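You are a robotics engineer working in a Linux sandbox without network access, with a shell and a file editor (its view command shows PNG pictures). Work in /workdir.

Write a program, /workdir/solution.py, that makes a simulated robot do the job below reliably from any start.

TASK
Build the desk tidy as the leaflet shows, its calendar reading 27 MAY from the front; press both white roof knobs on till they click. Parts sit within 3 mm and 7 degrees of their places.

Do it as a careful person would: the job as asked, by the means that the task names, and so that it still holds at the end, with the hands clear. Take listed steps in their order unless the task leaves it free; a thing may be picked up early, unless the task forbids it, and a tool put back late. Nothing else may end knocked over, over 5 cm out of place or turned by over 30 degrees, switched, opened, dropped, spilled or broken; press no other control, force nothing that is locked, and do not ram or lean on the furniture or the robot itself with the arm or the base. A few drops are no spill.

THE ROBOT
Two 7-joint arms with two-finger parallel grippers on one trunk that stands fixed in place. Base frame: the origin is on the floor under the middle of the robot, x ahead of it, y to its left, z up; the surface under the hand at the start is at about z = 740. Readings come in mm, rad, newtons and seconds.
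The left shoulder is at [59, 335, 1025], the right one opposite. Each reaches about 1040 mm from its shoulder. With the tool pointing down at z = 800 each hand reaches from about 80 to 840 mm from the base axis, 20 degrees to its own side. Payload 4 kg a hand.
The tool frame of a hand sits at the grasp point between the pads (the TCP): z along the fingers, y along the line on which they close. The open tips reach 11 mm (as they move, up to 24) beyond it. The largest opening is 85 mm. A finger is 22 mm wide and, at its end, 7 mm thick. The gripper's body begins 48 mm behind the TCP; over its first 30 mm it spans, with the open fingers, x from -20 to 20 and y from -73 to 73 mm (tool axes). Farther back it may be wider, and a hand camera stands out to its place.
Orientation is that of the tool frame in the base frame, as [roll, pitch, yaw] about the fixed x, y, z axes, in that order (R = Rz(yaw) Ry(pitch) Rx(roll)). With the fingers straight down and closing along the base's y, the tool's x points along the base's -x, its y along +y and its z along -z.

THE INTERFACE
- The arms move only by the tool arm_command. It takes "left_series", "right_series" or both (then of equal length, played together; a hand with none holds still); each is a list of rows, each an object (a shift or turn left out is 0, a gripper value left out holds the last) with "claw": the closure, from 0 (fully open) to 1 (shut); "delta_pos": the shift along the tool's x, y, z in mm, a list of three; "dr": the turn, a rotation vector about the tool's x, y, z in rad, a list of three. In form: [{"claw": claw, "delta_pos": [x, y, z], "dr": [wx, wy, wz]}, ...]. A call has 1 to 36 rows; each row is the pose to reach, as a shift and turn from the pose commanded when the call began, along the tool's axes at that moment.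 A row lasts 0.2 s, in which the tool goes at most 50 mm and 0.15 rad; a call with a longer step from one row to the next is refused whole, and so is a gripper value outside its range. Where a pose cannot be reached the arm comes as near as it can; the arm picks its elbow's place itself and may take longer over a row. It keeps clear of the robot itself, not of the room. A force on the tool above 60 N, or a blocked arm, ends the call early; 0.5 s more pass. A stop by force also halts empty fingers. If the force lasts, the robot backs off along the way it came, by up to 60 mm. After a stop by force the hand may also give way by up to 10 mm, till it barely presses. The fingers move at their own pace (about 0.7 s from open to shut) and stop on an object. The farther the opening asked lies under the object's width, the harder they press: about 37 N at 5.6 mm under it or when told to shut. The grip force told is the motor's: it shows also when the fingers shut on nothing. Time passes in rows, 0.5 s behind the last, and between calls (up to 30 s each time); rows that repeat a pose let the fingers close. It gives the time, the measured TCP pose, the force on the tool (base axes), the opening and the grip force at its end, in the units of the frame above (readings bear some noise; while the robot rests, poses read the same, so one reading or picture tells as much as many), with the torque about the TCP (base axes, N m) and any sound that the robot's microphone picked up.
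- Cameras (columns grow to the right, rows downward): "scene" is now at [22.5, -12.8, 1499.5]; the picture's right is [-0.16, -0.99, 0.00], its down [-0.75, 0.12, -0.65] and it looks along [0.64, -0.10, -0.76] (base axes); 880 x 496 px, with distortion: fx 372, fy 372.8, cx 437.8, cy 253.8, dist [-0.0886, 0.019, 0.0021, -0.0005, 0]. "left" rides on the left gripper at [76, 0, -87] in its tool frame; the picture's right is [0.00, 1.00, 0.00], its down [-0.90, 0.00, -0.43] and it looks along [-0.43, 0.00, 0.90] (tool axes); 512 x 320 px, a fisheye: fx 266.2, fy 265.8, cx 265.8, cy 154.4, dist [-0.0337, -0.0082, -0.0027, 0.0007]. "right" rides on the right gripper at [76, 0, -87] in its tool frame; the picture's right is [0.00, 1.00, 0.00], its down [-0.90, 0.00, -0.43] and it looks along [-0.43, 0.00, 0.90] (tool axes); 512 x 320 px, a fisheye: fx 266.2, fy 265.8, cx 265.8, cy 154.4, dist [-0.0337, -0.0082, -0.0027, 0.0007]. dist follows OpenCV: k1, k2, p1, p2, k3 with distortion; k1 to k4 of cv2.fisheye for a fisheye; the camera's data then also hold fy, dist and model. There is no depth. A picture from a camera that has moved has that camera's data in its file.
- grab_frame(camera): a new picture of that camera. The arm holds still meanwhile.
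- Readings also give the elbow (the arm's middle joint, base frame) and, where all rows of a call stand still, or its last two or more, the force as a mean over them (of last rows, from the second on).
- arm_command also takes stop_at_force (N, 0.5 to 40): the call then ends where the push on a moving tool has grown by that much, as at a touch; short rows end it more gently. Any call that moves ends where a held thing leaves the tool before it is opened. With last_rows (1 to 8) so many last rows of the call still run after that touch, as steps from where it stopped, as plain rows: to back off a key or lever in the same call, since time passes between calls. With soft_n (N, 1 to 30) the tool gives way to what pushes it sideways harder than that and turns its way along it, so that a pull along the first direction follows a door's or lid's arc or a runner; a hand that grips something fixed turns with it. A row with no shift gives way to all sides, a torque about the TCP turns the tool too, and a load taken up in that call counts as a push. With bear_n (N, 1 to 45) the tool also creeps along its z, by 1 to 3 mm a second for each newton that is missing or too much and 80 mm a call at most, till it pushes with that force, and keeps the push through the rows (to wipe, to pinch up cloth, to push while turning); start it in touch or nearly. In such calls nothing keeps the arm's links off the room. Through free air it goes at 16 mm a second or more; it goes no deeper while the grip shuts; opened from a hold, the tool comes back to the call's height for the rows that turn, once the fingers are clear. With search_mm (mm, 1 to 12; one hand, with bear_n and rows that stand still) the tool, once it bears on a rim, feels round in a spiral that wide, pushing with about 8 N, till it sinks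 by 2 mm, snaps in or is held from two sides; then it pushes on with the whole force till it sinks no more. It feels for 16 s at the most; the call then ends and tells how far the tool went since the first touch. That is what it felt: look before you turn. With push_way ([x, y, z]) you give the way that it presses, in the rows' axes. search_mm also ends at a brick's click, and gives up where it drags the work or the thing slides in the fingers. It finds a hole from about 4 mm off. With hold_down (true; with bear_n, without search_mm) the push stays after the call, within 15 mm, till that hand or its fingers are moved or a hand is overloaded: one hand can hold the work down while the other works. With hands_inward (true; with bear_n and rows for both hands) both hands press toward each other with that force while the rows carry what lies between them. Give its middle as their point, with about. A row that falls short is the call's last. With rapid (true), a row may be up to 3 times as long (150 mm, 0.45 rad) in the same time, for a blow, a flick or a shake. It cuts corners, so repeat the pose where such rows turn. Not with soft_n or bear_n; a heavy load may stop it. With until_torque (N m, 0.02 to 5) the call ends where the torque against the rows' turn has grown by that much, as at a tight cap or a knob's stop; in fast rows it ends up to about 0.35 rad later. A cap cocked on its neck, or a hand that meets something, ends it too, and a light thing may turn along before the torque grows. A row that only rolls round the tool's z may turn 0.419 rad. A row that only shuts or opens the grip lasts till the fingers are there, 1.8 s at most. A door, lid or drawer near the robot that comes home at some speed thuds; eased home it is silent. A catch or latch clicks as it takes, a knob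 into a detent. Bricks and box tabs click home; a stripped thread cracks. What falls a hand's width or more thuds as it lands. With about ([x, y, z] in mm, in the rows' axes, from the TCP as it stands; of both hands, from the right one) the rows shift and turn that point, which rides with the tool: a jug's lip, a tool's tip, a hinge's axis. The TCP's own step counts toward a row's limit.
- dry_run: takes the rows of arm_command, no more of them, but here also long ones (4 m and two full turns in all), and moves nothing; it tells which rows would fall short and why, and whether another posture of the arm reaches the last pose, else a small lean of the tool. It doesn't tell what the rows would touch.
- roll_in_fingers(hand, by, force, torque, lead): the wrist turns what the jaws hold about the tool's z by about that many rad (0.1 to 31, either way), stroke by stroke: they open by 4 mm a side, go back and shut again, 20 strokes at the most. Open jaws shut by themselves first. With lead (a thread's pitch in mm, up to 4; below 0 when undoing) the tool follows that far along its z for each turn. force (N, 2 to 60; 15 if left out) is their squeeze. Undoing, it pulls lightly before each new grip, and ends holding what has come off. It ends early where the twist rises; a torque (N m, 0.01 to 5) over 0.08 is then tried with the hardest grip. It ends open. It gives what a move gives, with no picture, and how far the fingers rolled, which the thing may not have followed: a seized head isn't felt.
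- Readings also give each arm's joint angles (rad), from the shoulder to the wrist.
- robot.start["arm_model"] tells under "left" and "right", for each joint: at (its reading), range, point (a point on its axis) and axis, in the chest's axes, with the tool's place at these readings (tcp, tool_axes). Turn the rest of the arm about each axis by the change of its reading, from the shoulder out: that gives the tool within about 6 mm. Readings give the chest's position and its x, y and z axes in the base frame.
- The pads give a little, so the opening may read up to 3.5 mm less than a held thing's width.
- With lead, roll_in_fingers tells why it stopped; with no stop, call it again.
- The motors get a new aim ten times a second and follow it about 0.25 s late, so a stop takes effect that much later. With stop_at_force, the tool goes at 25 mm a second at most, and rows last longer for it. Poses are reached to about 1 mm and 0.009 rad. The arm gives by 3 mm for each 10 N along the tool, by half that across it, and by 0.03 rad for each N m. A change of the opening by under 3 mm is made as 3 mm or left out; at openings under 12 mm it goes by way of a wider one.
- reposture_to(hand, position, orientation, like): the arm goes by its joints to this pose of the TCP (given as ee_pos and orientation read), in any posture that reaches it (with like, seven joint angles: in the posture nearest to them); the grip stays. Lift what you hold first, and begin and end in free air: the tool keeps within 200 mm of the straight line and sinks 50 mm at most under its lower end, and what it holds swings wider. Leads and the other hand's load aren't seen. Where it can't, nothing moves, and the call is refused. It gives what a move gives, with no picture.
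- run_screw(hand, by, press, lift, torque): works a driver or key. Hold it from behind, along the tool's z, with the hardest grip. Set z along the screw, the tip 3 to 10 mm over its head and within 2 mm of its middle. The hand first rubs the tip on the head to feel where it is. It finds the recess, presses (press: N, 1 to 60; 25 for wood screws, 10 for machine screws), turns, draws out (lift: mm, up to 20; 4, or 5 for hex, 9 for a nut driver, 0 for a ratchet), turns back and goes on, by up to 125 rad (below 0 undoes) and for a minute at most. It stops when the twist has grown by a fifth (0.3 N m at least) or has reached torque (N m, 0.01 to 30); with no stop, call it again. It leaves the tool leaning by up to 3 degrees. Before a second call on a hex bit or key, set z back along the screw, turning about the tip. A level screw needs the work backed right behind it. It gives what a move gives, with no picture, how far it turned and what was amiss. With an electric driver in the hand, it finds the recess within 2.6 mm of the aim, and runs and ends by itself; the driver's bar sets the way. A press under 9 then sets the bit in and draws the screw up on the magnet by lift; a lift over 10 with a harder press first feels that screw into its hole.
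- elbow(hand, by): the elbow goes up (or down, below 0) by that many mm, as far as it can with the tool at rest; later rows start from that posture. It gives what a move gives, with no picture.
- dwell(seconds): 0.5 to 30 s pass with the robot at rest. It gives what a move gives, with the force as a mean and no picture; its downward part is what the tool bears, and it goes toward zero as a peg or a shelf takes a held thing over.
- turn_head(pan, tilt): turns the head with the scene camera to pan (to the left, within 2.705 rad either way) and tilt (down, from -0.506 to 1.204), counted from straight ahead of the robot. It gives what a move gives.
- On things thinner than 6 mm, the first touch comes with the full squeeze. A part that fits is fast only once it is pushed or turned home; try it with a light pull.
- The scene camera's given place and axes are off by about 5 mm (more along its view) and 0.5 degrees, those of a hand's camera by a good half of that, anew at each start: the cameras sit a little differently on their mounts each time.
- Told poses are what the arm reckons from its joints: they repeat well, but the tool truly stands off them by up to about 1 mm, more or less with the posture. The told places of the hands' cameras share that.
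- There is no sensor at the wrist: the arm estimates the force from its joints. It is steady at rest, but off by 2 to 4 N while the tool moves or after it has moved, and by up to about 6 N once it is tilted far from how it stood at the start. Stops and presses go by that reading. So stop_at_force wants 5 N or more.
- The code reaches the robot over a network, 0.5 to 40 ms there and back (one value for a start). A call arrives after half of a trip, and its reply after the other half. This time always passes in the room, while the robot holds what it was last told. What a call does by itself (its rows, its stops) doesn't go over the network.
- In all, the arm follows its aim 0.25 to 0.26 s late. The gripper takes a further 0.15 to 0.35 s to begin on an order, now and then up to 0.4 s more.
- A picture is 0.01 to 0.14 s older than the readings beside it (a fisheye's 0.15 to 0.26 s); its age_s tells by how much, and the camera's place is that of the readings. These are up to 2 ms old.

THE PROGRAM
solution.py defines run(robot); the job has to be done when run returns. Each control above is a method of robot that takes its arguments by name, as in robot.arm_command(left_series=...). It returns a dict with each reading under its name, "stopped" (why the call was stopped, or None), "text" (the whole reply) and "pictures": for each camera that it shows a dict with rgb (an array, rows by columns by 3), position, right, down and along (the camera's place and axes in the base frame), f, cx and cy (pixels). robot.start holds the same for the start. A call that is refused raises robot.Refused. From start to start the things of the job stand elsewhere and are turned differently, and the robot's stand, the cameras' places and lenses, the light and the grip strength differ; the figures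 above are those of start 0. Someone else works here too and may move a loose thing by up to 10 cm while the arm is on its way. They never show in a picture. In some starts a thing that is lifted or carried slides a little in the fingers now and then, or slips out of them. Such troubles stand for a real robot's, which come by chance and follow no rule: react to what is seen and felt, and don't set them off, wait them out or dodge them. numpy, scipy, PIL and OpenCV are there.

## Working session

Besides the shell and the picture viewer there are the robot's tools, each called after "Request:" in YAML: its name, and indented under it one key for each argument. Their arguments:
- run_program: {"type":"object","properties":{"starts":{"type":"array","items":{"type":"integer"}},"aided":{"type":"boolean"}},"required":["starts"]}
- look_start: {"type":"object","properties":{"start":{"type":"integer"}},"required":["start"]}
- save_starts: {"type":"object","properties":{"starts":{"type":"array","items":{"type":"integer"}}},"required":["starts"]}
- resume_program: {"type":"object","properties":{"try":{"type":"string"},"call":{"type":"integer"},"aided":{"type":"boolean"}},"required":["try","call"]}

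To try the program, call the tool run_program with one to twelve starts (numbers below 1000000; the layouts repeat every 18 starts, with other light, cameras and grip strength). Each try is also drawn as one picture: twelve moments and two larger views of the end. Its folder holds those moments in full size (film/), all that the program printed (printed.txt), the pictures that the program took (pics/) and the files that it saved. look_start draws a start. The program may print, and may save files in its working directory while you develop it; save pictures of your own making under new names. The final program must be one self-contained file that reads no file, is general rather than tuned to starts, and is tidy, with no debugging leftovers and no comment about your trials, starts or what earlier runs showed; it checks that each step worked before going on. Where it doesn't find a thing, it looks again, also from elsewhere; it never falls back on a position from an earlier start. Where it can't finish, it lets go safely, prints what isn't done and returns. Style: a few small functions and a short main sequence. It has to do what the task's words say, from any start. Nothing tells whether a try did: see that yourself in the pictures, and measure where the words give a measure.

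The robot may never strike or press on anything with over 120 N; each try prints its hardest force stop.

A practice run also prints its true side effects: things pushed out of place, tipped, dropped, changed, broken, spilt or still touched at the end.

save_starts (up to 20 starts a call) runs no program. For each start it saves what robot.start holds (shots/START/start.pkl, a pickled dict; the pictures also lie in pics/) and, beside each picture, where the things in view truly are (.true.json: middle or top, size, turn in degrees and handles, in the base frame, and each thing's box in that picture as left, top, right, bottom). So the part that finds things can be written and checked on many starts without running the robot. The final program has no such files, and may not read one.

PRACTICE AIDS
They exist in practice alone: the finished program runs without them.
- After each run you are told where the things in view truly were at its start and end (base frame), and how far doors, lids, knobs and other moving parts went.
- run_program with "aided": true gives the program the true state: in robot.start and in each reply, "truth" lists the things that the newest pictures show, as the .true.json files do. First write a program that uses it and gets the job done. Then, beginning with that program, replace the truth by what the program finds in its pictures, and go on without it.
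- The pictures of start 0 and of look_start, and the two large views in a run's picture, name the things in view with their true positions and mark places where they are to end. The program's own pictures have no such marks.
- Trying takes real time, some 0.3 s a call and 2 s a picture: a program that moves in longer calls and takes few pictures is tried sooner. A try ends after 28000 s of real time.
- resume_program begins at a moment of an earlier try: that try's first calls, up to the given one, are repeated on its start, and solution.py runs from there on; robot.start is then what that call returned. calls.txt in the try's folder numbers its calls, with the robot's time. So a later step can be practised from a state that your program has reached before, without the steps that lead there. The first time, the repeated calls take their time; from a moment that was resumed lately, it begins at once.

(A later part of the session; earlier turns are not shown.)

```bash
cd /workdir/dev; cat src/60_plan.py; sed -n 1,260p src/70_job.py
```

```text
# ---------------------------------------------------------------- planning

# The part is taken at one pose and left at another: in its place (final), with the other hand (then), or on the table.
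Step = namedtuple("Step", "arm grip opening take leave final then")


def let_go_width(span):
    return min(max(span + 7, 12), OPEN)


def free_spots(desk, part):
    """A roomy spot on the table in front of each arm."""
    spots = np.mgrid[300:760:12, -500:500:12, TABLE_TOP:TABLE_TOP + 1].reshape(3, -1).T
    spare = np.minimum(desk.free_space(part)(spots) - np.linalg.norm(part.shape.size) / 2, 55)
    return [spots[np.argmax(6 * spare - np.linalg.norm(spots[:, :2] - [480, y], axis=1))] for y in (-230, 230)]


def leeways(part):
    """Poses that the closing fingers may bring a part into, each with its angle to them and a fee.

    A part that leans in its slot is stood upright, or it would jam there. At the edge of the reach
    a loose part may be turned a little, and the back wall leant in its stand.
    """
    if part.racked:
        foot = Z * (part.shape.lo[2] + 4)
        leans = (0, 3, -3, 6, -6) if part.shape is BACK_WALL else (0,)
        upright = pose(put(part.T, foot), Z * heading(part.T))
        return [(upright @ spin(X, a * DEG) @ pose(-foot), a, a * a / 5) for a in leans]
    angles = (0,) if part.shape is ROOF else (0, 15, -15, 30, -30)
    return [(turned(part.T, a * DEG, part.shape.middle), a, abs(a) / 3) for a in angles]


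class Planner:
    """Ways to bring a part to its place.

    Its poses are where it lies, where it goes, and where it can be laid down; each option is an arm with a grip.
    The costs of taking and leaving it at each pose with each option are tabled, and struck out as they prove unfit.
    """

    def __init__(self, desk, part):
        self.desk, self.part, self.checked = desk, part, {}
        starts, slack, fees = zip(*leeways(part))
        goals, self.spots = [desk.goal(part) @ S for S in part.same], free_spots(desk, part)
        stages = [pose(at, Z * a * DEG) @ rest for at in self.spots for a in range(0, 360, 45) for rest in part.shape.rests]
        self.poses, self.options = np.array([*starts, *goals, *stages]), list(itertools.product(desk.arms, part.grips))
        kinds = np.repeat([0, 1, 2], [len(starts), len(goals), len(stages)])
        self.is_start, self.is_goal, self.slack = kinds == 0, kinds == 1, np.r_[slack, np.zeros(len(kinds) - len(slack))]

        tools = self.poses[:, None] @ np.array([grip.T for grip in part.grips])
        slant = np.arccos(np.clip(-tools[..., 2, 2], -1, 1))
        upright = slant < 1.15
        costs = np.full((len(kinds), 2, len(part.grips)), np.inf)
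        for i, arm in enumerate(desk.arms):
            T, start = tools[upright], self.is_start[np.nonzero(upright)[0]]
            costs[:, i][upright] = (arm.strain(T) + arm.strain(raised(T, max(desk.lift(part), 70))) + 2 * slant[upright] ** 2
                                    + start * (0.3 * arm.detour(T) + 2 * (arm.aim is arm.rest)))
        costs = costs.reshape(len(kinds), -1) + [grip.cost for _, grip in self.options]
        costs[self.is_start] += np.c_[list(fees)] + [2 * part.tried[option] + part.tried[arm] / 2
                                                     for option, (arm, _) in enumerate(self.options)]
        lowest = np.stack([(self.poses[:, 2, :3] @ put(grip.T, gripper(round(grip.width)).hull).T).min(1)
                           for grip in part.grips] * 2, 1) + self.poses[:, 2, 3:] - TABLE_TOP
        self.drop = np.maximum(1.5 - lowest, 0) * ~self.is_goal[:, None]
        is_hold = np.tile(np.arange(len(part.grips)) < len(part.holds), 2)
        self.take = np.where(~self.is_goal[:, None] & (self.drop < 1.2), costs, np.inf)
        self.leave = np.where(np.where(self.is_goal[:, None], is_hold, ~self.is_start[:, None] & (self.drop < 8)),
                              costs + self.drop / 2, np.inf)

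    def opening(self, node, grip):
        angle = abs(self.slack[node]) * DEG
        return min(grip.width / np.cos(angle) + 22 * np.tan(angle) + 16, OPEN)

    def fits(self, grip, T, width):
        """Whether the hand, with the grip's pose T on the part, comes in along its fingers without touching the part."""
        hands = [Body(gripper(round(w)), T @ pose(-Z * back)) for w, back in ((grip.width + 1, 0), (width, 0), (width, 20))]
        return Body(self.part.shape, np.eye(4)).clearance(hands, 2) > -0.3

    def can_turn(self, node, grip):
        """Whether the closing fingers would swing the part round, and neither jam on it nor pass over it."""
        corners, reach = self.part.shape.corners, tip_reach(self.opening(node, grip) - 16)
        tips = put(self.poses[node] @ grip.T, [[-11, 0, reach], [11, 0, reach]])
        deep = tips[:, 2].max() < put(self.poses[node], corners)[:, 2].max() - 3.5
        skew = grip.width * np.tan(abs(self.slack[node]) * DEG)
        return (deep or grip.width < 15) and skew < 0.4 * np.ptp(corners @ grip.T[:3, 0])

    def can_take(self, node, option):
        arm, grip = self.options[option]
        T, width = self.poses[node] @ grip.T, self.opening(node, grip)
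        hands = [Body(gripper(round(width)), raised(T, rise)) for rise in (0, 12, 25, 50)]
        lying = Body(self.part.shape, self.part.T if self.is_start[node] else self.poses[node])
        return ((not self.slack[node] or self.can_turn(node, grip)) and self.fits(grip, grip.T, width)
                and lying.clearance(hands, 2) > 0.2 and self.desk.room(hands, self.part, enough=2) > 0.2
                and not self.desk.crowds(arm, T))

    def can_leave(self, node, option):
        (arm, grip), goal = self.options[option], self.desk.goal(self.part)
        T = raised(self.poses[node] @ grip.T, self.drop[node, option])
        way = [goal @ W @ inv(goal) @ T for W in self.part.way] if self.is_goal[node] else [T]
        hands = [Body(gripper(round(grip.width)), T) for T in way] + [Body(gripper(round(let_go_width(grip.width))), way[-1])]
        return (arm.strain(np.array([*way, raised(way[-1], 120 * self.is_goal[node])])).max() < np.inf
                and self.desk.room(hands, self.part, enough=2) > 0.2 and not self.desk.crowds(arm, T))

    def holds_up(self, table, node, option):
        """Checks an entry of take or leave, and strikes it out if it is unfit."""
        key = table is self.take, node, option
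        if key not in self.checked:
            self.checked[key] = (self.can_take if table is self.take else self.can_leave)(node, option)
            table[node, option] += 0 if self.checked[key] else np.inf
        return self.checked[key]

    def step(self, a, option, b):
        arm, grip = self.options[option]
        self.part.tried.update([option, arm])
        NOTE("plan", self.part.name, arm.name, "slack", self.slack[a], "w", grip.width, "final", self.is_goal[b],
             "tilts", np.degrees(np.arccos(-np.array([(self.poses[n] @ grip.T)[2, 2] for n in (a, b)]).clip(-1, 1))).round())
        return Step(arm, grip, self.opening(a, grip), self.poses[a], raised(self.poses[b], self.drop[b, option]),
                    self.is_goal[b], None)

    def by_table(self, picks, unfinished=np.inf):
        """The first step of the best way with so many picks at most; at a cost, the way may end on the table."""
        for _ in range(3000):
            values = [np.where(self.is_goal, 0, unfinished)]
            for _ in range(picks):
                onward = (self.leave + values[-1][:, None]).min(0)
                best = (self.take + onward).min(1) + 12
                values.append(np.minimum(best, values[0]))
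            node, steps = np.argmin(best[self.is_start]), []
            if best[node] == np.inf:
                return None
            for value in values[-2::-1]:
                option = np.argmin(self.take[node] + (self.leave + value[:, None]).min(0))
                steps.append((node, option, np.argmin(self.leave[:, option] + value)))
                node = steps[-1][2]
                if value[node] == values[0][node]:
                    break
            if all([self.holds_up(self.take, a, option) & self.holds_up(self.leave, b, option) for a, option, b in steps]):
                return self.step(*steps[0])

    def can_pass(self, first, second):
        """Whether one hand can take the part from the other without their touching."""
        giving, taking = ([Body(gripper(round(min(grip.width + more, OPEN))), grip.T @ pose(-Z * back))
                           for more, back in ((0, 0), (16, 0), (16, 25))] for grip in (first, second))
        return (all(hand.clearance(taking[:2], 6) >= 6 for hand in giving) and giving[0].clearance(taking[2:], 6) >= 6
                and self.fits(second, second.T, min(second.width + 16, OPEN)))

    def by_hand(self):
        """The best way to take the part with one hand and pass it to the other, which sets it in."""
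        turns = Rotation.from_euler("ZYZ", list(itertools.product(range(0, 360, 30), range(0, 181, 45), range(0, 360, 45))), True)
        airs = np.array([pose(at + 170 * Z, R) @ pose(-self.part.shape.middle) for at in self.spots for R in turns.as_matrix()])
        takes, leaves = self.take[self.is_start], np.where(self.is_goal[:, None], self.leave, np.inf)
        firsts, seconds = (np.flatnonzero(table.min(0) < np.inf) for table in (takes, leaves))
        strains = {o: arm.strain(airs @ grip.T) + arm.strain(airs @ grip.T @ pose(-Z * BACK_OFF)) + 3 * (airs @ grip.T)[:, 2, 2]
                   for o, (arm, grip) in enumerate(self.options) if o in firsts or o in seconds}
        pairs = sorted((takes[:, o].min() + leaves[:, p].min() + (strains[o] + strains[p]).min(), o, p)
                       for o, p in itertools.product(firsts, seconds) if self.options[o][0] is not self.options[p][0]
                       and self.options[o][1].T[:3, 2] @ self.options[p][1].T[:3, 2] < 0.4)
        for cost, o, p in pairs:
            (giver, first), (taker, second) = self.options[o], self.options[p]
            a, b = takes[:, o].argmin(), leaves[:, p].argmin()
            if cost < np.inf and self.holds_up(self.take, a, o) and self.holds_up(self.leave, b, p) and self.can_pass(first, second):
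                for i in np.argsort(strains[o] + strains[p])[:12]:
                    limbs = [arm.limbs(np.nan_to_num(arm.posture(airs[i] @ grip.T))) for arm, grip in (self.options[o], self.options[p])]
                    if (strains[o][i] + strains[p][i] < np.inf and self.desk.room([limbs[0][2], limbs[1][2]], self.part) > 20
                            and all(link.clearance(limbs[1 - k], 30) >= 30 for k in (0, 1) for link in limbs[k][:2])):
                        NOTE("handover", cost, airs[i][:3, 3], (airs[i] @ first.T)[:3, 2], (airs[i] @ second.T)[:3, 2])
                        then = self.step(b, p, b)._replace(take=airs[i])
                        return self.step(a, o, a)._replace(leave=airs[i], then=then)


def plan(desk, part):
    """The first step of the handiest way to bring a part to its place, if there is one."""
    ways = Planner(desk, part)
    return ways.by_table(2) or ways.by_hand() or ways.by_table(4, 100)


def sweep_cost(desk, arm, tools, width, *without):
    """How awkward it is to come down to some tool poses, pass through them and rise; infinite if it cannot be done."""
    cost = arm.strain(tools).max() + arm.strain(raised(tools[[0, -1]], 45)).sum() + arm.detour(tools[0])
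    smooth = cost < np.inf and np.abs(np.diff(arm.posture(tools), axis=0)).max() < 0.5
    return cost if smooth and desk.room([Body(gripper(width), T) for T in tools], *without, enough=3) > 2 else np.inf


def slides(desk, part):
    """Shifts that give a part room or bring it nearer, best first. What it rests on is not in their way."""
    def gap(shift, bodies):
        return Body(part.shape, pose(shift) @ part.T).clearance(bodies, 35)

    around = [*desk.things(part), desk.walls]
    fences = [body for body in around if gap(-4 * Z, [body]) > min(gap(4 * Z, [body]) - 3, 0)]
    least, found = min(gap(2 * Z, fences) - 1, 3), []
    for angle, length in itertools.product(range(0, 360, 20), (30, 60, 90)):
        shift = put(spin(Z, angle * DEG), length * X)
        end = part.middle + shift
        if ((np.abs(put(inv(desk.table.T), end)) < TABLE.hi - 50)[:2].all()
                and all(gap(2 * Z + k * shift, fences) > least for k in np.linspace(0, 1, length // 7))):
            room = gap(2 * Z + shift, [body for body in around if body is not desk.mat])
            found.append((np.hypot(end[0] - 480, abs(end[1]) - 230) / 3 - room, shift))
    return [shift for _, shift in sorted(found, key=lambda f: f[0])]


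def touches(desk, part, way, shift):
    """Ways to meet a part with the shut fingers from a direction and then shift it, each (arm, first tool pose)."""
    def is_clear(T):
        return part.clearance([Body(gripper(0), raised(T, rise)) for rise in (0, 15, 40)], 4) > 3

    random, tips = np.random.default_rng(part.tried["touch"]), gripper(0).hull
    tools = np.tile(pose([*part.middle[:2], put(part.T, part.shape.hull)[:, 2].min() + 4]), (400, 1, 1))
    tools[:, :3, :3] = Rotation.from_euler("ZYZ", random.uniform([0, 122, 0], [360, 180, 360], (400, 3)), True).as_matrix()
    tools[:, :3, 3] -= np.einsum("nij,nj->ni", tools[:, :3, :3], tips[(tools[:, 2, :3] @ tips.T).argmin(1)])
    costs = np.array([arm.strain(pose(-40 * way) @ tools) + arm.strain(raised(tools, 45)) + 0.3 * arm.detour(tools)
                      + random.uniform(0, 3, 400) + 3 * tools[:, 2, 2] for arm in desk.arms])
    for i, k in zip(*np.unravel_index(np.argsort(costs, None)[:25], costs.shape)):
        T = next(filter(is_clear, (pose(-way * back) @ tools[k] for back in itertools.count(0, 3))))
        if sweep_cost(desk, desk.arms[i], np.array([raised(T, 30), T, *between(T, pose(shift) @ T, 6)]), 0, part) < np.inf:
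            yield desk.arms[i], T


def drag_route(desk):
    """Poses that slide and turn the tidy, round the loose parts, till it faces the robot within easy reach."""
    cell, turn = 12, 10 * DEG
    here = np.r_[desk.base.T[:2, 3], heading(desk.base.T)]
    grid = here + np.moveaxis(np.mgrid[-26:27, -26:27, 0:36], 0, -1) * [cell, cell, turn]
    rim = np.array([x + 1j * y for x in np.linspace(-130, 130, 27) for y in np.linspace(-46, 46, 10)
                    if abs(x) == 130 or abs(y) == 46])
    rim = rim * np.exp(1j * grid[..., 2:]) + (grid @ [1, 1j, 0])[..., None]
    gaps = desk.free_space(*desk.tidy())(np.stack([rim.real, rim.imag], -1)).min(-1)
    toll = 0.2 + 300 * np.exp(-gaps / 5)
    off = np.hypot(grid[..., 0] - 480, grid[..., 1] - 10) / cell
    askew = np.abs(np.angle(np.exp(1j * (grid[..., 2] + np.pi / 2)))) / turn
    value = ending = 0.5 * off ** 2 + 6 * askew ** 2 + 6 * toll
    moves = np.moveaxis(np.mgrid[-1:2, -1:2, -1:2], 0, -1)
    lengths = np.linalg.norm(moves * [1, 1, 1.5], axis=-1)
    for _ in range(120):
        value = np.minimum(value, toll + ndimage.grey_erosion(value, structure=-lengths, mode="wrap"))
        value[[0, -1]], value[:, [0, -1]] = 1e9, 1e9
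    path, moves, lengths = [np.array([26, 26, 0])], moves.reshape(-1, 3), np.where(lengths, lengths, np.inf).ravel()
    while value[tuple(path[-1] % value.shape)] < ending[tuple(path[-1] % value.shape)] and len(path) < 120:
        path.append(path[-1] + moves[np.argmin(value[tuple(((path[-1] + moves) % value.shape).T)] + lengths)])
    NOTE("drag", len(path), "gaps", [int(gaps[tuple(p % value.shape)]) for p in path[::3]], grid[tuple(path[-1] % value.shape)] / [1, 1, DEG])
    path = ndimage.uniform_filter1d(np.array([path[0], *path, path[-1]], float) - path[0], 3, 0, mode="nearest")
    return [pose([x, y, desk.base.T[2, 3]], Z * a) for x, y, a in here + path * [cell, cell, turn]]


# ---------------------------------------------------------------- handling

def hand_room(desk, T, gap):
    """How far the hand has to rise from T to be free of everything, open or shut."""
    return max(desk.headroom(gripper(width), T, gap=gap) for width in (0, 40, OPEN))


def take_hold(arm, start, T, opening, width):
    """Comes in from start to round a part and shuts the fingers; tells whether they hold something that wide."""
    arm.move(start, start, width=opening)
    if arm.move(T, step=5, stop_at_force=10):
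        arm.grip(0)
        NOTE("grip", width, arm.width)
        if max(width - 4, 1) < arm.width < width + 2:
            return True
    NOTE("missed", arm.stop, arm.T[2, 3] - T[2, 3])
    arm.grip(opening)
    arm.move(start)
    return False


def attach(arm, part, grip, T):
    """Notes that a part is in the hand, which was sent to T for this grip; the pads have squared it up."""
    miss = twist(inv(arm.T) @ T) * [1, 0, 1, 0, 1, 0]
    part.parent, part.local = arm, pose(miss[:3], miss[3:]) @ inv(grip.T)
    arm.held, arm.span = part, grip.width


def swing_round(desk, part):
    """Turns the roof on its rails between the open fingers, so that a hand that leans far out can grip it."""
    options, level = [], pose([*part.middle[:2], part.middle[2] - 3], Z * heading(part.T))
    for arm, way, grip in itertools.product(desk.arms, (DEG, -DEG), grips(1.7 * Z, Y, OPEN, (25, 35, 45))):
        tools = np.array([turned(level, a * way) @ grip.T for a in range(32, 81, 8)])
        options.append((sweep_cost(desk, arm, tools, OPEN, part) + 5 * grip.cost, arm, way, tools))
    cost, arm, way, tools = min(options, key=lambda o: o[0])
    if cost < np.inf:
        NOTE("swing", arm.name, cost, way / DEG, np.degrees(np.arccos(-tools[0][2, 2])))
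        desk.travel(arm, raised(tools[0], 45), OPEN)
        if arm.move(tools[0], step=5, stop_at_force=10) and arm.move(*tools, step=5, stop_at_force=12):
            part.T = turned(part.T, 38 * way)
        NOTE("swung", arm.stop, arm.force)
        arm.move(raised(arm.aim, 45))
    return cost < np.inf


def draw_out(desk, part):
    """Moves a part to where it has more room and is nearer: pushed from behind, or else drawn under a finger tip."""
    part.tried["touch"] += 1
    for on_top, shift in itertools.product((False, True) if part.tried["touch"] % 3 else (True, False), slides(desk, part)[:12]):
        for arm, T in touches(desk, part, -Z if on_top else unit(shift), shift):
            NOTE("draw", part.name, arm.name, on_top, shift, np.degrees(np.arccos(-T[2, 2])))
            desk.travel(arm, arm.lifted(T, T[2, 3] + hand_room(desk, T, 10)), 0)
            if arm.move(T, step=5, stop_at_force=10):
                arm.drag(shift) if on_top else arm.move(pose(shift) @ T, step=5, stop_at_force=12)
                part.T = pose((arm.T - T)[:3, 3] * [1, 1, 0]) @ part.T
            NOTE("drawn", (arm.T - T)[:3, 3], arm.force, arm.stop)
            return arm.move(raised(arm.aim, hand_room(desk, arm.aim, 10)), step=10)


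def pick_up(desk, part, views):
    """Looks once more at a part that was found in the views, grips it and lifts it; gives the planned step."""
    step = plan(desk, part)
    if not step:
        if not (is_nearly_in(desk, part) or part.shape is ROOF and swing_round(desk, part)):
            draw_out(desk, part)
        raise Mishap("there is no way to grip it as it lies")
    arm, T, before = step.arm, step.take @ step.grip.T, part.T
    desk.travel(arm, arm.lifted(T, T[2, 3] + hand_room(desk, T, 15)), OPEN)
    seen = settle(desk, [desk.look(arm), *views], part, [part.T])
    if misfit(part.T, before) > 12 or not (seen or part.racked):
        raise Mishap("it is not as it was")
    T, rise = part.T @ inv(before) @ T, desk.lift(part)
    if not take_hold(arm, arm.lifted(T, max(arm.aim[2, 3], T[2, 3])), T, step.opening, step.grip.width):
        raise Mishap("the fingers missed it")
    attach(arm, part, step.grip, T)
    arm.move(raised(T, 12), step=6) and arm.move(raised(T, rise), step=20)
    if part.shape is KNOB and part.goes > 1 and arm.width < step.grip.width - 0.15:
        part.askew = True
        raise Mishap("it is gripped by its flats, so it was not on its foot")
    return step


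def measure_held(desk, arm, views):
    """Fits the held part's pose in the fingers, which leave it free only along their pads."""
    part, pads = arm.held, aimed(15 * Z, Y, Z)
    views = [view.seen_from(view.hands[desk.arms.index(arm)].T @ pads) for view in views]
    T = inv(pads) @ part.local
    if part.shape is KNOB:
        slid, leeway = [pose(Y * by) @ T for by in (3, -3)], [0.15, 2, 0.3, 0, 0, 0]
    else:
        starts = [spin(Z, a * DEG) @ T for a in range(-24, 25, 4)]
        slid, leeway = [search(views[0], [Body(part.shape)], starts, 14)[0][1]], [2, 2, 0.3, 0.004, 0.004, 0.04]
    tries = [(T, STILL, 0.1), (T, leeway, 0.05), *((U, leeway, 0) for U in slid)]
    results = [refine(views, part.shape, U, np.eye(4), free) for U, free, _ in tries]
    best = results[np.argmax([result.edges + trust for result, (_, _, trust) in zip(results, tries)])]
    NOTE("held", np.round([r.edges for r in results], 2), best.hue, twist(best.T @ inv(T)) / [1, 1, 1, DEG, DEG, DEG])
    part.local = pads @ best.T


def post_watcher(desk, arm, lowest):
    """Brings the other hand to where it sees the held part from the side, out of the way down to a tool pose."""
    part, watcher = Body(arm.held.shape, arm.held.T), desk.other(arm)
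    hands = [Body(gripper(OPEN), T) for T in between(raised(arm.T, 100), lowest, 5)]
    for T in itertools.islice(desk.viewpoints(watcher, part, min(170 + part.shape.size.max() / 1.5, 235), keep_off=hands), 4):
        try:
            return desk.travel(watcher, T, OPEN)
        except Mishap as why:
            NOTE("watcher", why)
    desk.park(watcher)


def side_views(desk, arm):
    """The other hand's view of the tidy, if it is watching, brought into line with what this hand has measured."""
    watcher, tidy = desk.other(arm), desk.tidy()
    if watcher.aim is watcher.rest:
        return []
    view = desk.look(watcher)
    view.camera = copy.copy(watcher.camera)
    fit([view], tidy, {view.camera: [1.5] * 3 + [0.004] * 3}, desk.things(*tidy))
    return [view]


def hand_over(desk, part, step):
    """Passes the held part to the other hand; gives that hand's step."""
    giver, (taker, grip, opening) = step.arm, step.then[:3]
    desk.travel(giver, step.leave @ inv(part.local))
    post_watcher(desk, giver, giver.aim)
    views = [desk.look(taker), desk.look(giver)]
    measure_held(desk, giver, views)
    desk.travel(taker, part.T @ grip.T @ pose(-Z * BACK_OFF), OPEN)
    measure_held(desk, giver, [desk.look(taker), desk.look(giver)])
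    T = part.T @ grip.T
    if not take_hold(taker, T @ pose(-Z * BACK_OFF), T, opening, grip.width):
        raise Mishap("the other hand missed it")
    giver.release()
    attach(taker, part, grip, T)
    giver.grip(min(step.grip.width + 16, OPEN))
    giver.move(giver.aim @ pose(-Z * BACK_OFF), step=15)
    return step.then


def let_go(desk, arm, width):
    """Opens the fingers and takes the hand up and away."""
    arm.move(arm.T)
    arm.release()
    arm.grip(min(width, OPEN))
    arm.move(raised(arm.aim, hand_room(desk, arm.aim, 12)), step=15)


def lay_down(desk, arm, place):
    """Lays the held part on the table."""
    part = arm.held
    desk.travel(arm, raised(place @ inv(part.local), desk.headroom(part.shape, place) + 20))
    measure_held(desk, arm, [desk.look(arm)])
    T = place @ inv(part.local)
    arm.move(raised(T, 10), step=5, stop_at_force=10) and arm.feel(raised(T, -0.5), force=7)
    let_go(desk, arm, arm.span + 16)
    part.T = raised(place, TABLE_TOP - put(place, part.shape.frame)[:, 2].min())


def lift_clear(desk, arm):
    """Raises the hand straight up till it and its load are free."""
    rise = max(desk.headroom(body.shape, body.T) for body in arm.bodies(arm.T))
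    arm.move(raised(arm.aim, rise), step=5, stop_at_force=20)


def put_away(desk, arm):
    """Lays a held part that cannot be set in on a free spot, as flat as the grip allows."""
    part, options = arm.held, []
    lift_clear(desk, arm)
    middle = part.local @ pose(part.shape.middle)
    for at, *angles in itertools.product(free_spots(desk, part), range(0, 360, 45), range(125, 181, 11), range(0, 360, 45)):
        T = pose(turn=Rotation.from_euler("ZYZ", angles, True).as_matrix())
        T = pose(at - (T @ middle)[:3, 3]) @ T
        rise = TABLE_TOP + 1 - min(put(body.T, body.shape.hull)[:, 2].min() for body in arm.bodies(T))
        options.append((rise / 3 + arm.strain(raised(T, rise)) + arm.strain(raised(T, rise + 80)), raised(T, rise)))
    lay_down(desk, arm, min(options, key=lambda o: o[0])[1] @ part.local)


FEELERS = [(0, 0)] * 2 + [(r * np.cos(a), r * np.sin(a)) for r, n in ((0.8, 4), (1.4, 6)) for a in np.arange(n) * 2 * np.pi / n]


def lower(desk, arm, part, aside):
    """Lifts the held part off any rim, levels it, and leads it down its way, a little aside, till it touches."""
    goal, end = desk.goal(part) @ pose([*aside, 0]), part.way[-1]
    now, foot = inv(goal) @ part.T, part.shape.corners[::2]
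    rise = 2.5 + np.ptp(put(now, foot)[:, 2]) * (part.shape is not KNOB)
    way = [W for W in part.way if W[2, 3] < now[2, 3] + rise] or [end]
    over = pose([*way[0][:2, 3], now[2, 3] + rise], way[0][:3, :3])
    arm.move(raised(arm.aim, rise), goal @ over @ inv(part.local), step=5)
    arm.feel(*(goal @ W @ inv(part.local) for W in [*way, raised(end, 0 if end[2, 3] else -2)]))
    NOTE("lower", tuple(aside), height_over(desk, part), arm.force, arm.stop)


def height_over(desk, part):
    """How far a part is above the end of its way."""
    return (inv(desk.goal(part)) @ part.T)[2, 3] - part.way[-1][2, 3]


def is_down(desk, part):
    return height_over(desk, part) < (4.5 if part.shape is KNOB else 3.2)


def measure_both(desk, arm, views):
    """Measures the tidy and the held part, with a new picture from each hand."""
    views.append(desk.look(arm))
    measure_tidy(desk, views[-3:])
    measure_held(desk, arm, side_views(desk, arm) + views[-1:])


def line_up(desk, arm, part):
    """Brings the held part to just over its place; gives the views taken on the way."""
    def over(height):
        return raised(desk.goal(part) @ part.way[0] @ inv(part.local), height)

    mouth = desk.headroom(part.shape, desk.goal(part) @ part.way[0], gap=3.5)
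    desk.travel(arm, over(mouth + 32))
    views = desk.stereo(arm)
    check_tidy(desk, views)
    arm.move(over(mouth + 32), over(mouth + 14), step=15)
    if part.shape is not KNOB:
        post_watcher(desk, arm, over(0))
    for _ in range(3):
        measure_both(desk, arm, views)
        if misfit(arm.T, over(mouth + 14)) < 4:
            break
        arm.move(over(mouth + 14), step=5)
    return views


def set_in(desk, arm, part):
    """Sets the held part in its place. Where it meets a rim, it is measured again and tried a little to the side."""
    def has_swung():
        return apart(hold, part.local)[1] > 15 * DEG

    views = line_up(desk, arm, part)
    hold = part.local
    for aside in FEELERS:
        lower(desk, arm, part, aside)
        if not is_down(desk, part):
            measure_both(desk, arm, views)
        if is_down(desk, part) or has_swung():
            break
    if not is_down(desk, part):
        part.askew = part.shape is KNOB
        (put_away if part.askew or has_swung() else lift_clear)(desk, arm)
        raise Mishap("it does not go in")
    if part.shape is KNOB:
        arm.press(34)
        NOTE("pressed", (inv(desk.goal(part)) @ part.T)[:3, 3], arm.force, arm.stop)
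    let_go(desk, arm, let_go_width(arm.span))
    part.T = desk.goal(part) @ pose(part.way[-1][:3, 3] * [1, 1, 0])


def poke_from(desk, frame, at):
    """Brings a hand, shut and upright, over a point in a frame; gives the arm and the pose with the tips there."""
    options = [(arm, frame @ aimed(at + Z * tip_reach(0), -Z, way * Y)) for arm in desk.arms for way in (1, -1)]
    costs = [arm.strain(T) + arm.strain(raised(T, 90)) + arm.detour(T) + 3 * (arm.aim is arm.rest) for arm, T in options]
    if min(costs) == np.inf:
        raise Mishap("it is out of reach")
```

```bash
cd /workdir/dev; sed -n 260,520p src/70_job.py; sed -n 115,150p ../runs/029_start439/log.txt | cut -c1-220; cat rp.py tail.py
```

```text
        raise Mishap("it is out of reach")
    arm, T = options[np.argmin(costs)]
    desk.travel(arm, raised(T, hand_room(desk, T, 10)), 0)
    return arm, T


def push_home(desk, part):
    """Pushes a part to the back with the shut fingers."""
    goal = desk.goal(part)
    short = min(put(inv(goal) @ part.T, part.shape.corners)[:, 1].min() - part.shape.lo[1], 0) - 6
    tips = [0, part.shape.lo[1] - (14.5 if part.shape is DRAWER else 6.7) + short, part.shape.lo[2] + part.push]
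    arm, start = poke_from(desk, goal, tips)
    above, end = arm.aim, pose((0.6 - short) * goal[:3, 1]) @ start
    arm.move(start, step=5, stop_at_force=10) and arm.feel(end, force=8)
    NOTE("push", (inv(end) @ arm.T)[:3, 3], arm.stop)
    part.T = pose(goal[:3, 1] * min((arm.T - end)[:3, 3] @ goal[:3, 1] + 1, 0)) @ goal
    arm.move(pose(-5 * goal[:3, 1]) @ arm.aim, above, step=15)


def press_home(desk, part, clicks):
    """Presses a knob with the shut fingers, unless it has clicked already; tells whether it is home."""
    if desk.clicks == clicks:
        arm, T = poke_from(desk, desk.goal(part), KNOB.radius * Z)
        above = arm.aim
        arm.move(raised(T, 5), step=5, stop_at_force=10)
        arm.press(40)
        NOTE("poked", (inv(T) @ arm.T)[:3, 3], arm.force, arm.stop)
        arm.move(above, step=15)
    if desk.clicks == clicks:
        return examine(desk, part)
    part.T = desk.base.T @ part.place
    return sits_well(desk, part)


RAILS = 6


def strokes(desk, part, hole):
    """Ways to roll a knob onto its foot between the finger tips' inner edges, each (cost, arm, start, end)."""
    height = np.sqrt(KNOB.radius ** 2 - RAILS ** 2 / 4)
    centre = np.r_[part.middle[:2], desk.floor(part.middle) + KNOB.radius]
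    for arm, heading, flip in itertools.product(desk.arms, range(0, 360, 10), (1, -1)):
        ahead, aside = spin(Z, heading * DEG)[:3, :2].T
        angle = np.pi - np.arctan2(hole @ ahead, hole[2]) - 0.2
        start = aimed(centre + Z * (height + tip_reach(RAILS) - 3) - ahead * min(height * angle / 2, 10), -Z, flip * aside)
        end = pose(ahead * (KNOB.radius + height) * angle) @ start
        cost = arm.strain(np.array([start, end, raised(start, 60)])).sum() + arm.detour(start) / 3 + 3 * angle
        if abs(hole @ aside) < 0.15 and cost < np.inf:
            rolled = [Body(KNOB, pose(centre + ahead * way + Z)) for way in (15, 30)]
            hands = [Body(gripper(RAILS), T) for T in between(start, end, 4) + [start]]
            if (desk.room(hands, part) > 3 and desk.room(rolled, part, desk.mat) > 4.5
                    and desk.floor(rolled[-1].middle) == desk.floor(centre)):
                yield cost, arm, start, end


def on_its_foot(desk, part, views):
    """Tells whether a knob stands with its hole down. If not, it is rolled over, or taken up for want of room.

    One that is known to lie askew, though its hole does not show, is rolled half a turn to bring the hole up.
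    """
    hole = hole_in([*views, *views_of(desk, part, 150, 3 * (part.goes > 1))], part.middle)
    if hole[2] < -0.8 and not part.askew:
        return True
    stroke = min(strokes(desk, part, Z if hole[2] < -0.8 else hole), key=lambda stroke: stroke[0], default=None)
    if stroke and part.middle[2] < desk.floor(part.middle) + 12:
        _, arm, start, end = stroke
        desk.travel(arm, raised(start, hand_room(desk, start, 10)), RAILS)
        arm.move(start, step=3, stop_at_force=15) and arm.move(end, end, step=3, stop_at_force=15)
        NOTE("rolled", arm.force, arm.stop, arm.width)
        part.T, part.askew = pose(0.53 * (end - start)[:3, 3]) @ part.T, False
        arm.move(raised(arm.aim, hand_room(desk, arm.aim, 10)), step=5)
    else:
        pick_up(desk, part, views)
    return False


def offset(desk, part):
    """How a part is shifted and turned from its place."""
    place = desk.base.T @ part.place
    part.T = min((part.T @ S for S in part.same), key=lambda T: apart(T, place)[1])
    return twist(inv(place) @ part.T) * ([1, 1, 1.5, 0, 0, 0] if part.shape is KNOB else 1)


def is_within(desk, part, distance, degrees):
    off = offset(desk, part)
    return np.linalg.norm(off[:3]) < distance and np.linalg.norm(off[3:]) < degrees * DEG


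def is_nearly_in(desk, part):
    return is_within(desk, part, 8, 10)


def count_as_set(desk, part):
    """From now on the part moves with the base. Slotted parts are where their slots hold them."""
    off = offset(desk, part) * ([1, 1, 0, 0, 0, 1] if part.on or part.shape.size[:2].min() > 12 else 0)
    part.parent, part.seat = desk.base, part.place @ pose(off[:3], off[3:])
    part.local = part.seat


def level_out(desk, part, views):
    """Takes a half hidden part to rest level near its place, if the views bear that out."""
    level = Body(part.shape, desk.goal(part))
    edges = share(fit(views, [level], {level: [0.1, 0.1, 0.01, 1e-4, 1e-4, 0.003]}, desk.things(part)))
    NOTE("level", edges, twist(inv(desk.base.T @ part.place) @ level.T) / [1, 1, 1, DEG, DEG, DEG])
    if edges > 0.45:
        part.T = level.T


def sits_well(desk, part, views=()):
    """Whether a part, as measured in the views, is in its place; if so it counts as set."""
    if part.push and is_nearly_in(desk, part) and not is_within(desk, part, 2.6, 5):
        level_out(desk, part, views)
    if is_within(desk, part, 2.6, 5):
        count_as_set(desk, part)
    return part.placed


def stands_out(desk, part):
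    """Whether a part only wants pushing home: a knob down its peg, another part to the back."""
    x, y, z, *turn = offset(desk, part)
    if part.shape is KNOB:
        return np.hypot(x, y) < 4 and abs(z) < 8
    return part.push and -45 < y < -1.5 and np.all(np.abs([x, z, *turn]) < [4, 2.5, 0.08, 0.08, 0.3])


def examine(desk, part):
    """Measures the tidy, and in it a part that was just let go; tells whether that was seen sitting well."""
    arm = min(desk.arms, key=lambda arm: np.linalg.norm((arm.T[:3, 3] - part.middle)[:2]))
    above = arm.lifted(arm.aim, arm.aim[2, 3] + hand_room(desk, arm.aim, 25))
    arm.move(above, above, width=OPEN)
    views = desk.stereo(arm) if desk.other(arm).aim is desk.other(arm).rest else [desk.look(arm)]
    before = desk.base.T
    follow_tidy(desk, views)
    views += side_views(desk, arm)
    part.T = desk.base.T @ inv(before) @ part.T
    leeway = [1.5, 1.5, 1.5, *[1e-4 if part.shape is KNOB else 0.02] * 3]
    edges = share(fit(views, [part], {part: leeway}, desk.things(part)))
    if part.prints:
        read_prints(desk, views, part)
    NOTE("SITS", part.name, edges, offset(desk, part) / [1, 1, 1, DEG, DEG, DEG])
    return edges > 0.45 and sits_well(desk, part, views)


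def deliver(desk, part, step):
    """Does with the held part what the step says; tells whether it has been set in."""
    if step.then:
        step = hand_over(desk, part, step)
    if not step.final:
        return lay_down(desk, step.arm, step.leave)
    part.local = part.local @ inv(step.leave) @ desk.goal(part)
    for last in (False, False, True):
        try:
            set_in(desk, step.arm, part)
            return True
        except Mishap as why:
            if last or not step.arm.held:
                raise
            print(f"{part.name}: {why}; trying again")


def attempt(desk, part):
    """Has one go at a part from wherever it is; tells whether it then sits in its place."""
    for arm in desk.arms:
        if arm.held:
            put_away(desk, arm)
    part.goes += 1
    views, clicks = find(desk, part), desk.clicks
    if is_within(desk, part, 45, 20):
        follow_tidy(desk, views)
    if part.shape is not KNOB and sits_well(desk, part, views):
        return True
    if part.shape is KNOB and not on_its_foot(desk, part, views):
        return False
    if not stands_out(desk, part) and not deliver(desk, part, pick_up(desk, part, views)):
        return False
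    if part.shape is KNOB:
        return press_home(desk, part, clicks)
    if part.push and (stands_out(desk, part) or part.way[-1][1, 3] < -2):
        push_home(desk, part)
    return examine(desk, part)


def persist(desk, name, action, goes):
    """Repeats an action till it tells of success."""
    for _ in range(goes):
        try:
            if action():
                return True
        except Mishap as why:
            NOTE("MISHAP", why)
            print(f"{name}: {why}")
    return False


def install(desk, part):
    if not persist(desk, part.name, lambda: attempt(desk, part), 30 if part.shape is KNOB else 12):
        if part.local is None or part.parent or not is_nearly_in(desk, part):
            raise Trouble(f"the {part.name} would not go in its place")
        print(f"Not done: the {part.name} is a little off its place")
        count_as_set(desk, part)


def bring_round(desk):
    """Slides the tidy by its back wall toward where it faces the robot; tells whether that is all there is to do."""
    wall, route, options = desk.parts["back wall"], np.array(drag_route(desk)), []
    for arm, grip in itertools.product(desk.arms, wall.holds) if len(route) > 5 else ():
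        tools = route @ wall.place @ grip.T
        smooth = np.abs(np.diff(arm.posture(tools), axis=0)).max(1) < 0.7
        tools = tools[:np.argmin(np.r_[smooth, False]) + 1]
        cost = arm.strain(tools).mean() + arm.strain(raised(tools[[0, -1]], 50)).sum() + grip.cost
        if cost < np.inf and desk.room([Body(gripper(22), T) for T in tools[::3]], *desk.tidy()) > 3:
            options.append((cost + 3 * (arm.aim is arm.rest) - 2 * len(tools), arm, grip, tools))
    if not options:
        return True
    cost, arm, grip, tools = min(options, key=lambda o: o[0])
    NOTE("dragging", arm.name, len(tools), len(route), cost)
    desk.travel(arm, raised(tools[0], 40))
    if take_hold(arm, arm.aim, tools[0], 26, grip.width):
        arm.move(*tools, step=10)
        desk.base.T = route[np.argmin([misfit(T, arm.T) for T in tools])]
        arm.grip(26)
        arm.move(raised(arm.aim, 40))
    above = raised(arm.aim, hand_room(desk, arm.aim, 25))
    arm.move(above, above, width=OPEN)
    check_tidy(desk, desk.stereo(arm))


def build(desk):
    for part in desk.parts.values():
        if not part.placed:
            install(desk, part)
            if part.shape is BACK_WALL:
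                persist(desk, "base", lambda: bring_round(desk), 5)


def withdraw(desk):
    """Lays down whatever is still held, and takes both hands out of the way."""
    for arm in sorted(desk.arms, key=lambda arm: arm.held is not None):
        try:
            if arm.held:
                put_away(desk, arm)
            desk.park(arm)
        except (Trouble, desk.robot.Refused) as why:
            print("Not withdrawn:", why)


def run(robot):
    desk = Desk(robot)
    try:
        survey(desk)
        rough = desk.base.middle
        for arm in desk.arms:
            calibrate(desk, arm)
        correct_survey(desk, (desk.base.middle - rough) * [1, 1, 0])
        build(desk)
    except (Trouble, robot.Refused) as why:
        print("Stopped:", why)
        print("Not done:", ", ".join(part.name for part in desk.parts.values() if not part.placed))
    withdraw(desk)
416@675 grip 63 64.00
426@687 tidy 0.73 [0.5 0.9 0.7 0.8 0.7 0.8 0.8 0.8 0.7 0.7] [395.74  55.82 752.48] -97.19
430@694 tidy 0.71 [0.5 0.8 0.7 0.8 0.7 0.7 0.7 0.8 0.6 0.7] [395.71  55.88 752.52] -97.19
432@695 held [0.27 0.36 0.36] 0.61 [-1.56 -0.3  -0.2  -0.13 -0.33 -7.15]
435@698 tidy 0.71 [0.5 0.8 0.7 0.7 0.7 0.7 0.7 0.8 0.7 0.7] [395.69  55.89 752.64] -97.18
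437@699 held [0.35 0.36 0.41] 0.69 [-0. -0. -0. -0. -0. -0.]
439@708 lower (0,0) 0.42 [-0.2 -1.5  6.9] None
449@733 push [0.31 0.27 0.14] None
456@738 tidy 0.75 [0.9 0.9 0.8 0.6 0.5 0.7 0.8 0.9 0.5 0.6] [395.35  57.83 752.97] -97.24
456@738 SITS drawer 0.90 [ 0.71 -0.83  0.57 -0.01  0.01  0.25]
456@738 ===== shelf
464@748 settle shelf 0.91 0.89 0.90 [512.4  -37.01 756.99] [-0. -0.  1.]
464@748 plan shelf left slack 0.00 w 5.90 final True tilts [0. 0.]
467@752 settle shelf 0.89 0.86 0.91 [512.51 -37.05 757.03] [-0. -0.  1.]
470@757 grip 5.90 5.90
478@768 tidy 0.81 [0.8 0.8 0.9 0.7 0.8 0.  0.  0.7 0.9 0.7 0.9] [395.4   57.69 752.3 ] -97.11
480@772 travel right [(np.float64(-6.2), 3), (np.float64(-6.2), 3), (np.float64(-6.2), 3), (np.float64(-6.2), 3), (np.float64(-6.2), 3), (np.float64(-6.2), 3), (np.float64(-2.6), 3)]
482@779 STOPPED reposture_to stopped (right hand): the arm was blocked (upper arm on something outside); the commanded pose is now the measured one
482@779 watcher the right arm was stopped
482@779 travel right []
482@779 watcher the right arm has no free way
483@785 STOPPED reposture_to stopped (right hand): the arm was blocked (upper arm on something outside); the commanded pose is now the measured one
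483@785 watcher the right arm was stopped
483@785 travel right []
483@785 watcher the right arm has no free way
486@792 tidy 0.79 [0.8 0.8 0.8 0.7 0.8 0.  0.  0.7 0.8 0.7 0.9] [395.21  57.66 752.41] -97.11
486@792 held [0.61 0.73 0.39] 0.70 [-1.93 -0.61  0.23 -0.01 -0.06 -1.74]
489@810 lower (0,0) 1.40 [0.8 0.  1.6] stopped in row 30 (left hand): the force on the tool changed by as much as was asked; the commanded pose now lies on the row's line, as far along as the tool got
498@821 push [-0.21  0.12 -0.05] None
505@827 tidy 0.73 [0.8 0.9 0.7 0.6 0.8 0.8 0.7 0.9 0.6 0.7 0.7] [395.48  57.25 752.39] -97.36
505@827 SITS shelf 0.75 [-0.45 -0.19  0.6   0.8   0.15  0.16]
505@827 ===== green bar
514@840 settle green bar 0.89 0.89 0.62 [ 499.26 -470.8   744.78] [ 0.02 -0.06  1.  ]
514@840 draw green bar right True [ 5.21 29.54  0.  ] 12.12
519@858 drawn [ 8.27 26.2  -3.42] [ 0.8 -4.5  8.2] None
520@859 MISHAP there is no way to grip it as it lies
# replay of a recorded run: rp(run, start, upto) -> module, locals of the innermost frames
import sys, pickle, importlib.util, glob, cv2, numpy as np, io, types, os
sys.path.insert(0,'/workdir/dev')
np.set_printoptions(precision=2,suppress=True,linewidth=200)
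class Refused(Exception): pass
class Stop(BaseException): pass
def folder(r,k): return f'/workdir/runs/{r:03d}_start{k}'
def load(r,k): return pickle.load(open(folder(r,k)+'/rec.pkl','rb'))
def dec(rep):
    if isinstance(rep,str): return rep
    rep=dict(rep); rep['pictures']={n:dict(p,rgb=cv2.imdecode(np.frombuffer(p['rgb'],np.uint8),1)) for n,p in rep.get('pictures',{}).items()}; return rep
class Replay:
    Refused=Refused
    def __init__(s,r,k,upto):
        s.start,s.rec=load(r,k); s.i=0; s.upto=upto
    def __getattr__(s,name):
        def call(**kw):
            if s.i>=s.upto or s.i>=len(s.rec):
                f=sys._getframe(1); s.frames={}
                while f: s.frames.setdefault(f.f_code.co_name,dict(f.f_locals)); f=f.f_back
                s.next=(name,kw); raise Stop
            n,k0,rep=s.rec[s.i]; s.i+=1
            assert n==name,(s.i,n,name)
            if isinstance(rep,str): raise Refused(rep)
            return dec(rep)
        return call
def rp(r,k,upto=1e9,own=True,verbose=False):
    spec=importlib.util.spec_from_file_location('runsol',folder(r,k)+'/solution.py' if own else '/workdir/solution.py'); m=importlib.util.module_from_spec(spec); sys.modules['runsol']=m; spec.loader.exec_module(m)
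    R=Replay(r,k,upto)
    m.NOTE=lambda *w: print(R.i,*map(m._fmt,w)) if verbose else None
    try: m._run(R)
    except Stop: pass
    return m,R
def module(path,name='runsol'):
    spec=importlib.util.spec_from_file_location(name,path); m=importlib.util.module_from_spec(spec); sys.modules[name]=m; spec.loader.exec_module(m); return m
def at(r,k,name,upto=1e9,own=True,verbose=False):
    """the desk as it was when that part's turn came"""
    m=module(folder(r,k)+'/solution.py' if own else '/workdir/solution.py'); R=Replay(r,k,upto)
    states,old=pickle.load(open(folder(r,k)+'/states.pkl','rb')); n,state=states[name]
    last=[c[2] for c in R.rec[:n] if not isinstance(c[2],str) and 'left_ee_pos' in c[2]][-1]
    fake=types.SimpleNamespace(dwell=lambda seconds:last)
    d=m._restore(fake,state,old[1] if old else R.start); d.robot=R; R.i=n
    for a in d.arms: a.robot=R
    m.NOTE=lambda *w: print(R.i,*map(m._fmt,w)) if verbose else None
    return m,R,d
def go(m,d,name):
    try: m._install(d,d.parts[name])
    except Stop: pass
    except m.Trouble as e: print('Trouble',e)
def pic(r,k,i,rec={}):
    if (r,k) not in rec: rec[r,k]=load(r,k)[1]
    return list(dec(rec[r,k][i][2])['pictures'].values())[0]
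def calls(r,k,a,b,thing='zzz'):
    for i,(n,kw,rep) in list(enumerate(load(r,k)[1]))[a:b]:
        if isinstance(rep,str): print(i,n,'REFUSED',rep,kw); continue
        h=kw.get('hand') or kw.get('camera') or ([x[:-7] for x in kw if x.endswith('_series')] or [''])[0]
        s=''
        if h in('left','right') and h+'_ee_pos' in rep: s='%s %s w%.1f F%s'%(np.array(rep[h+'_ee_pos']),np.degrees(rep[h+'_orientation']).round(1),rep[h+'_grip_width'],np.array(rep[h+'_contact_force']))
        print(i,n,h,len(kw.get(h+'_series',[])) or '',s,(rep.get('stopped') or '')[:14],*[(t['centre'],t['yaw'],t.get('tilt')) for t in rep.get('truth',[]) if thing in t['name']],rep.get('time_s',''))
if __name__=='__main__':
    calls(*map(int,sys.argv[1:5]),*sys.argv[5:])


import pickle, time, traceback
np.set_printoptions(precision=2, suppress=True, linewidth=220)
_L = {}


def _fmt(w):
    return "%.2f" % w if isinstance(w, (float, np.floating)) else "(%s)" % ",".join(map(_fmt, w)) if isinstance(w, tuple) else str(w)


def NOTE(*words):
    print("%d@%.0f" % (len(_L["rec"]), _L.get("t", 0)), *map(_fmt, words), file=_L["f"], flush=True)


class _Rec:
    def __init__(self, robot):
        self.r, self.start, self.Refused = robot, robot.start, robot.Refused

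    def __getattr__(self, name):
        def call(**kw):
            try:
                out = getattr(self.r, name)(**kw)
            except self.Refused as e:
                _L["rec"].append((name, kw, str(e)))
                NOTE("REFUSED", name, e)
                raise
            _L["t"] = out.get("time_s", _L.get("t", 0))
            if _L["t"] > CAP:
                raise TimeoutError("dev cap")
            keep = dict(out)
            keep["pictures"] = {k: dict(p, rgb=cv2.imencode(".png", p["rgb"])[1].tobytes()) for k, p in out.get("pictures", {}).items()}
            _L["rec"].append((name, kw, keep))
            extra = [k for k in out if "sound" in k or "heard" in k]
            if extra:
                NOTE("SOUND", [out[k] for k in extra])
            if out.get("stopped") and "stop_at_force" not in kw:
                NOTE("STOPPED", name, out["stopped"])
            return out
        return call


_run, _install = run, install


def install(desk, part):
    NOTE("=====", part.name)
    _L["states"][part.name] = len(_L["rec"]), _state(desk)
    _install(desk, part)
    if part.name == STOP_AFTER:
        raise Trouble("dev stop")


CAP = 2600
STOP_AFTER = None
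RESUME = None
_NAMES = "table leaflet mat rack stand base".split()


def _state(desk):
    return copy.deepcopy(dict(
        bodies={n: getattr(desk, n).local for n in _NAMES},
        parts={n: (None if p.local is None else p.T, p.seat, p.home, None) for n, p in desk.parts.items()},
        cams=[(c.local, c.grey, c.bright) for c in [desk.head, *(a.camera for a in desk.arms)]],
        arms=[(None if a.aim is a.rest else a.aim, a.mount) for a in desk.arms]))


def _restore(robot, state, start):
    now, robot.start = robot.dwell(seconds=0.5), start
    desk = Desk(robot)
    for n, T in state["bodies"].items():
        getattr(desk, n).local = T
    for n, (T, placed, home, origin) in state["parts"].items():
        p = desk.parts[n]
        placed = p.place if placed is True else None if placed is False else placed
        p.seat, p.home, p.parent = placed, home, None if placed is None else desk.base
        if T is not None:
            p.T = T
    for c, s in zip([desk.head, *(a.camera for a in desk.arms)], state["cams"]):
        c.local, c.grey, c.bright = s
    for a, (aim, mount) in zip(desk.arms, state["arms"]):
        a.read(now)
        a.aim, a.mount = a.rest if aim is None else aim, mount
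    return desk


def experiment(desk):
    build(desk)


def run(robot):
    _L.update(f=open("log.txt", "w"), rec=[], states={})
    t0 = time.time()
    try:
        if RESUME:
            try:
                experiment(_restore(_Rec(robot), *RESUME))
            except Trouble as why:
                NOTE("TROUBLE", why)
        else:
            _run(_Rec(robot))
    except Exception:
        NOTE("CRASH", traceback.format_exc())
        print(traceback.format_exc()[-300:])
    finally:
        NOTE("END real", time.time() - t0)
        pickle.dump((robot.start, _L["rec"]), open("rec.pkl", "wb"))
        pickle.dump((_L["states"], RESUME), open("states.pkl", "wb"))
```

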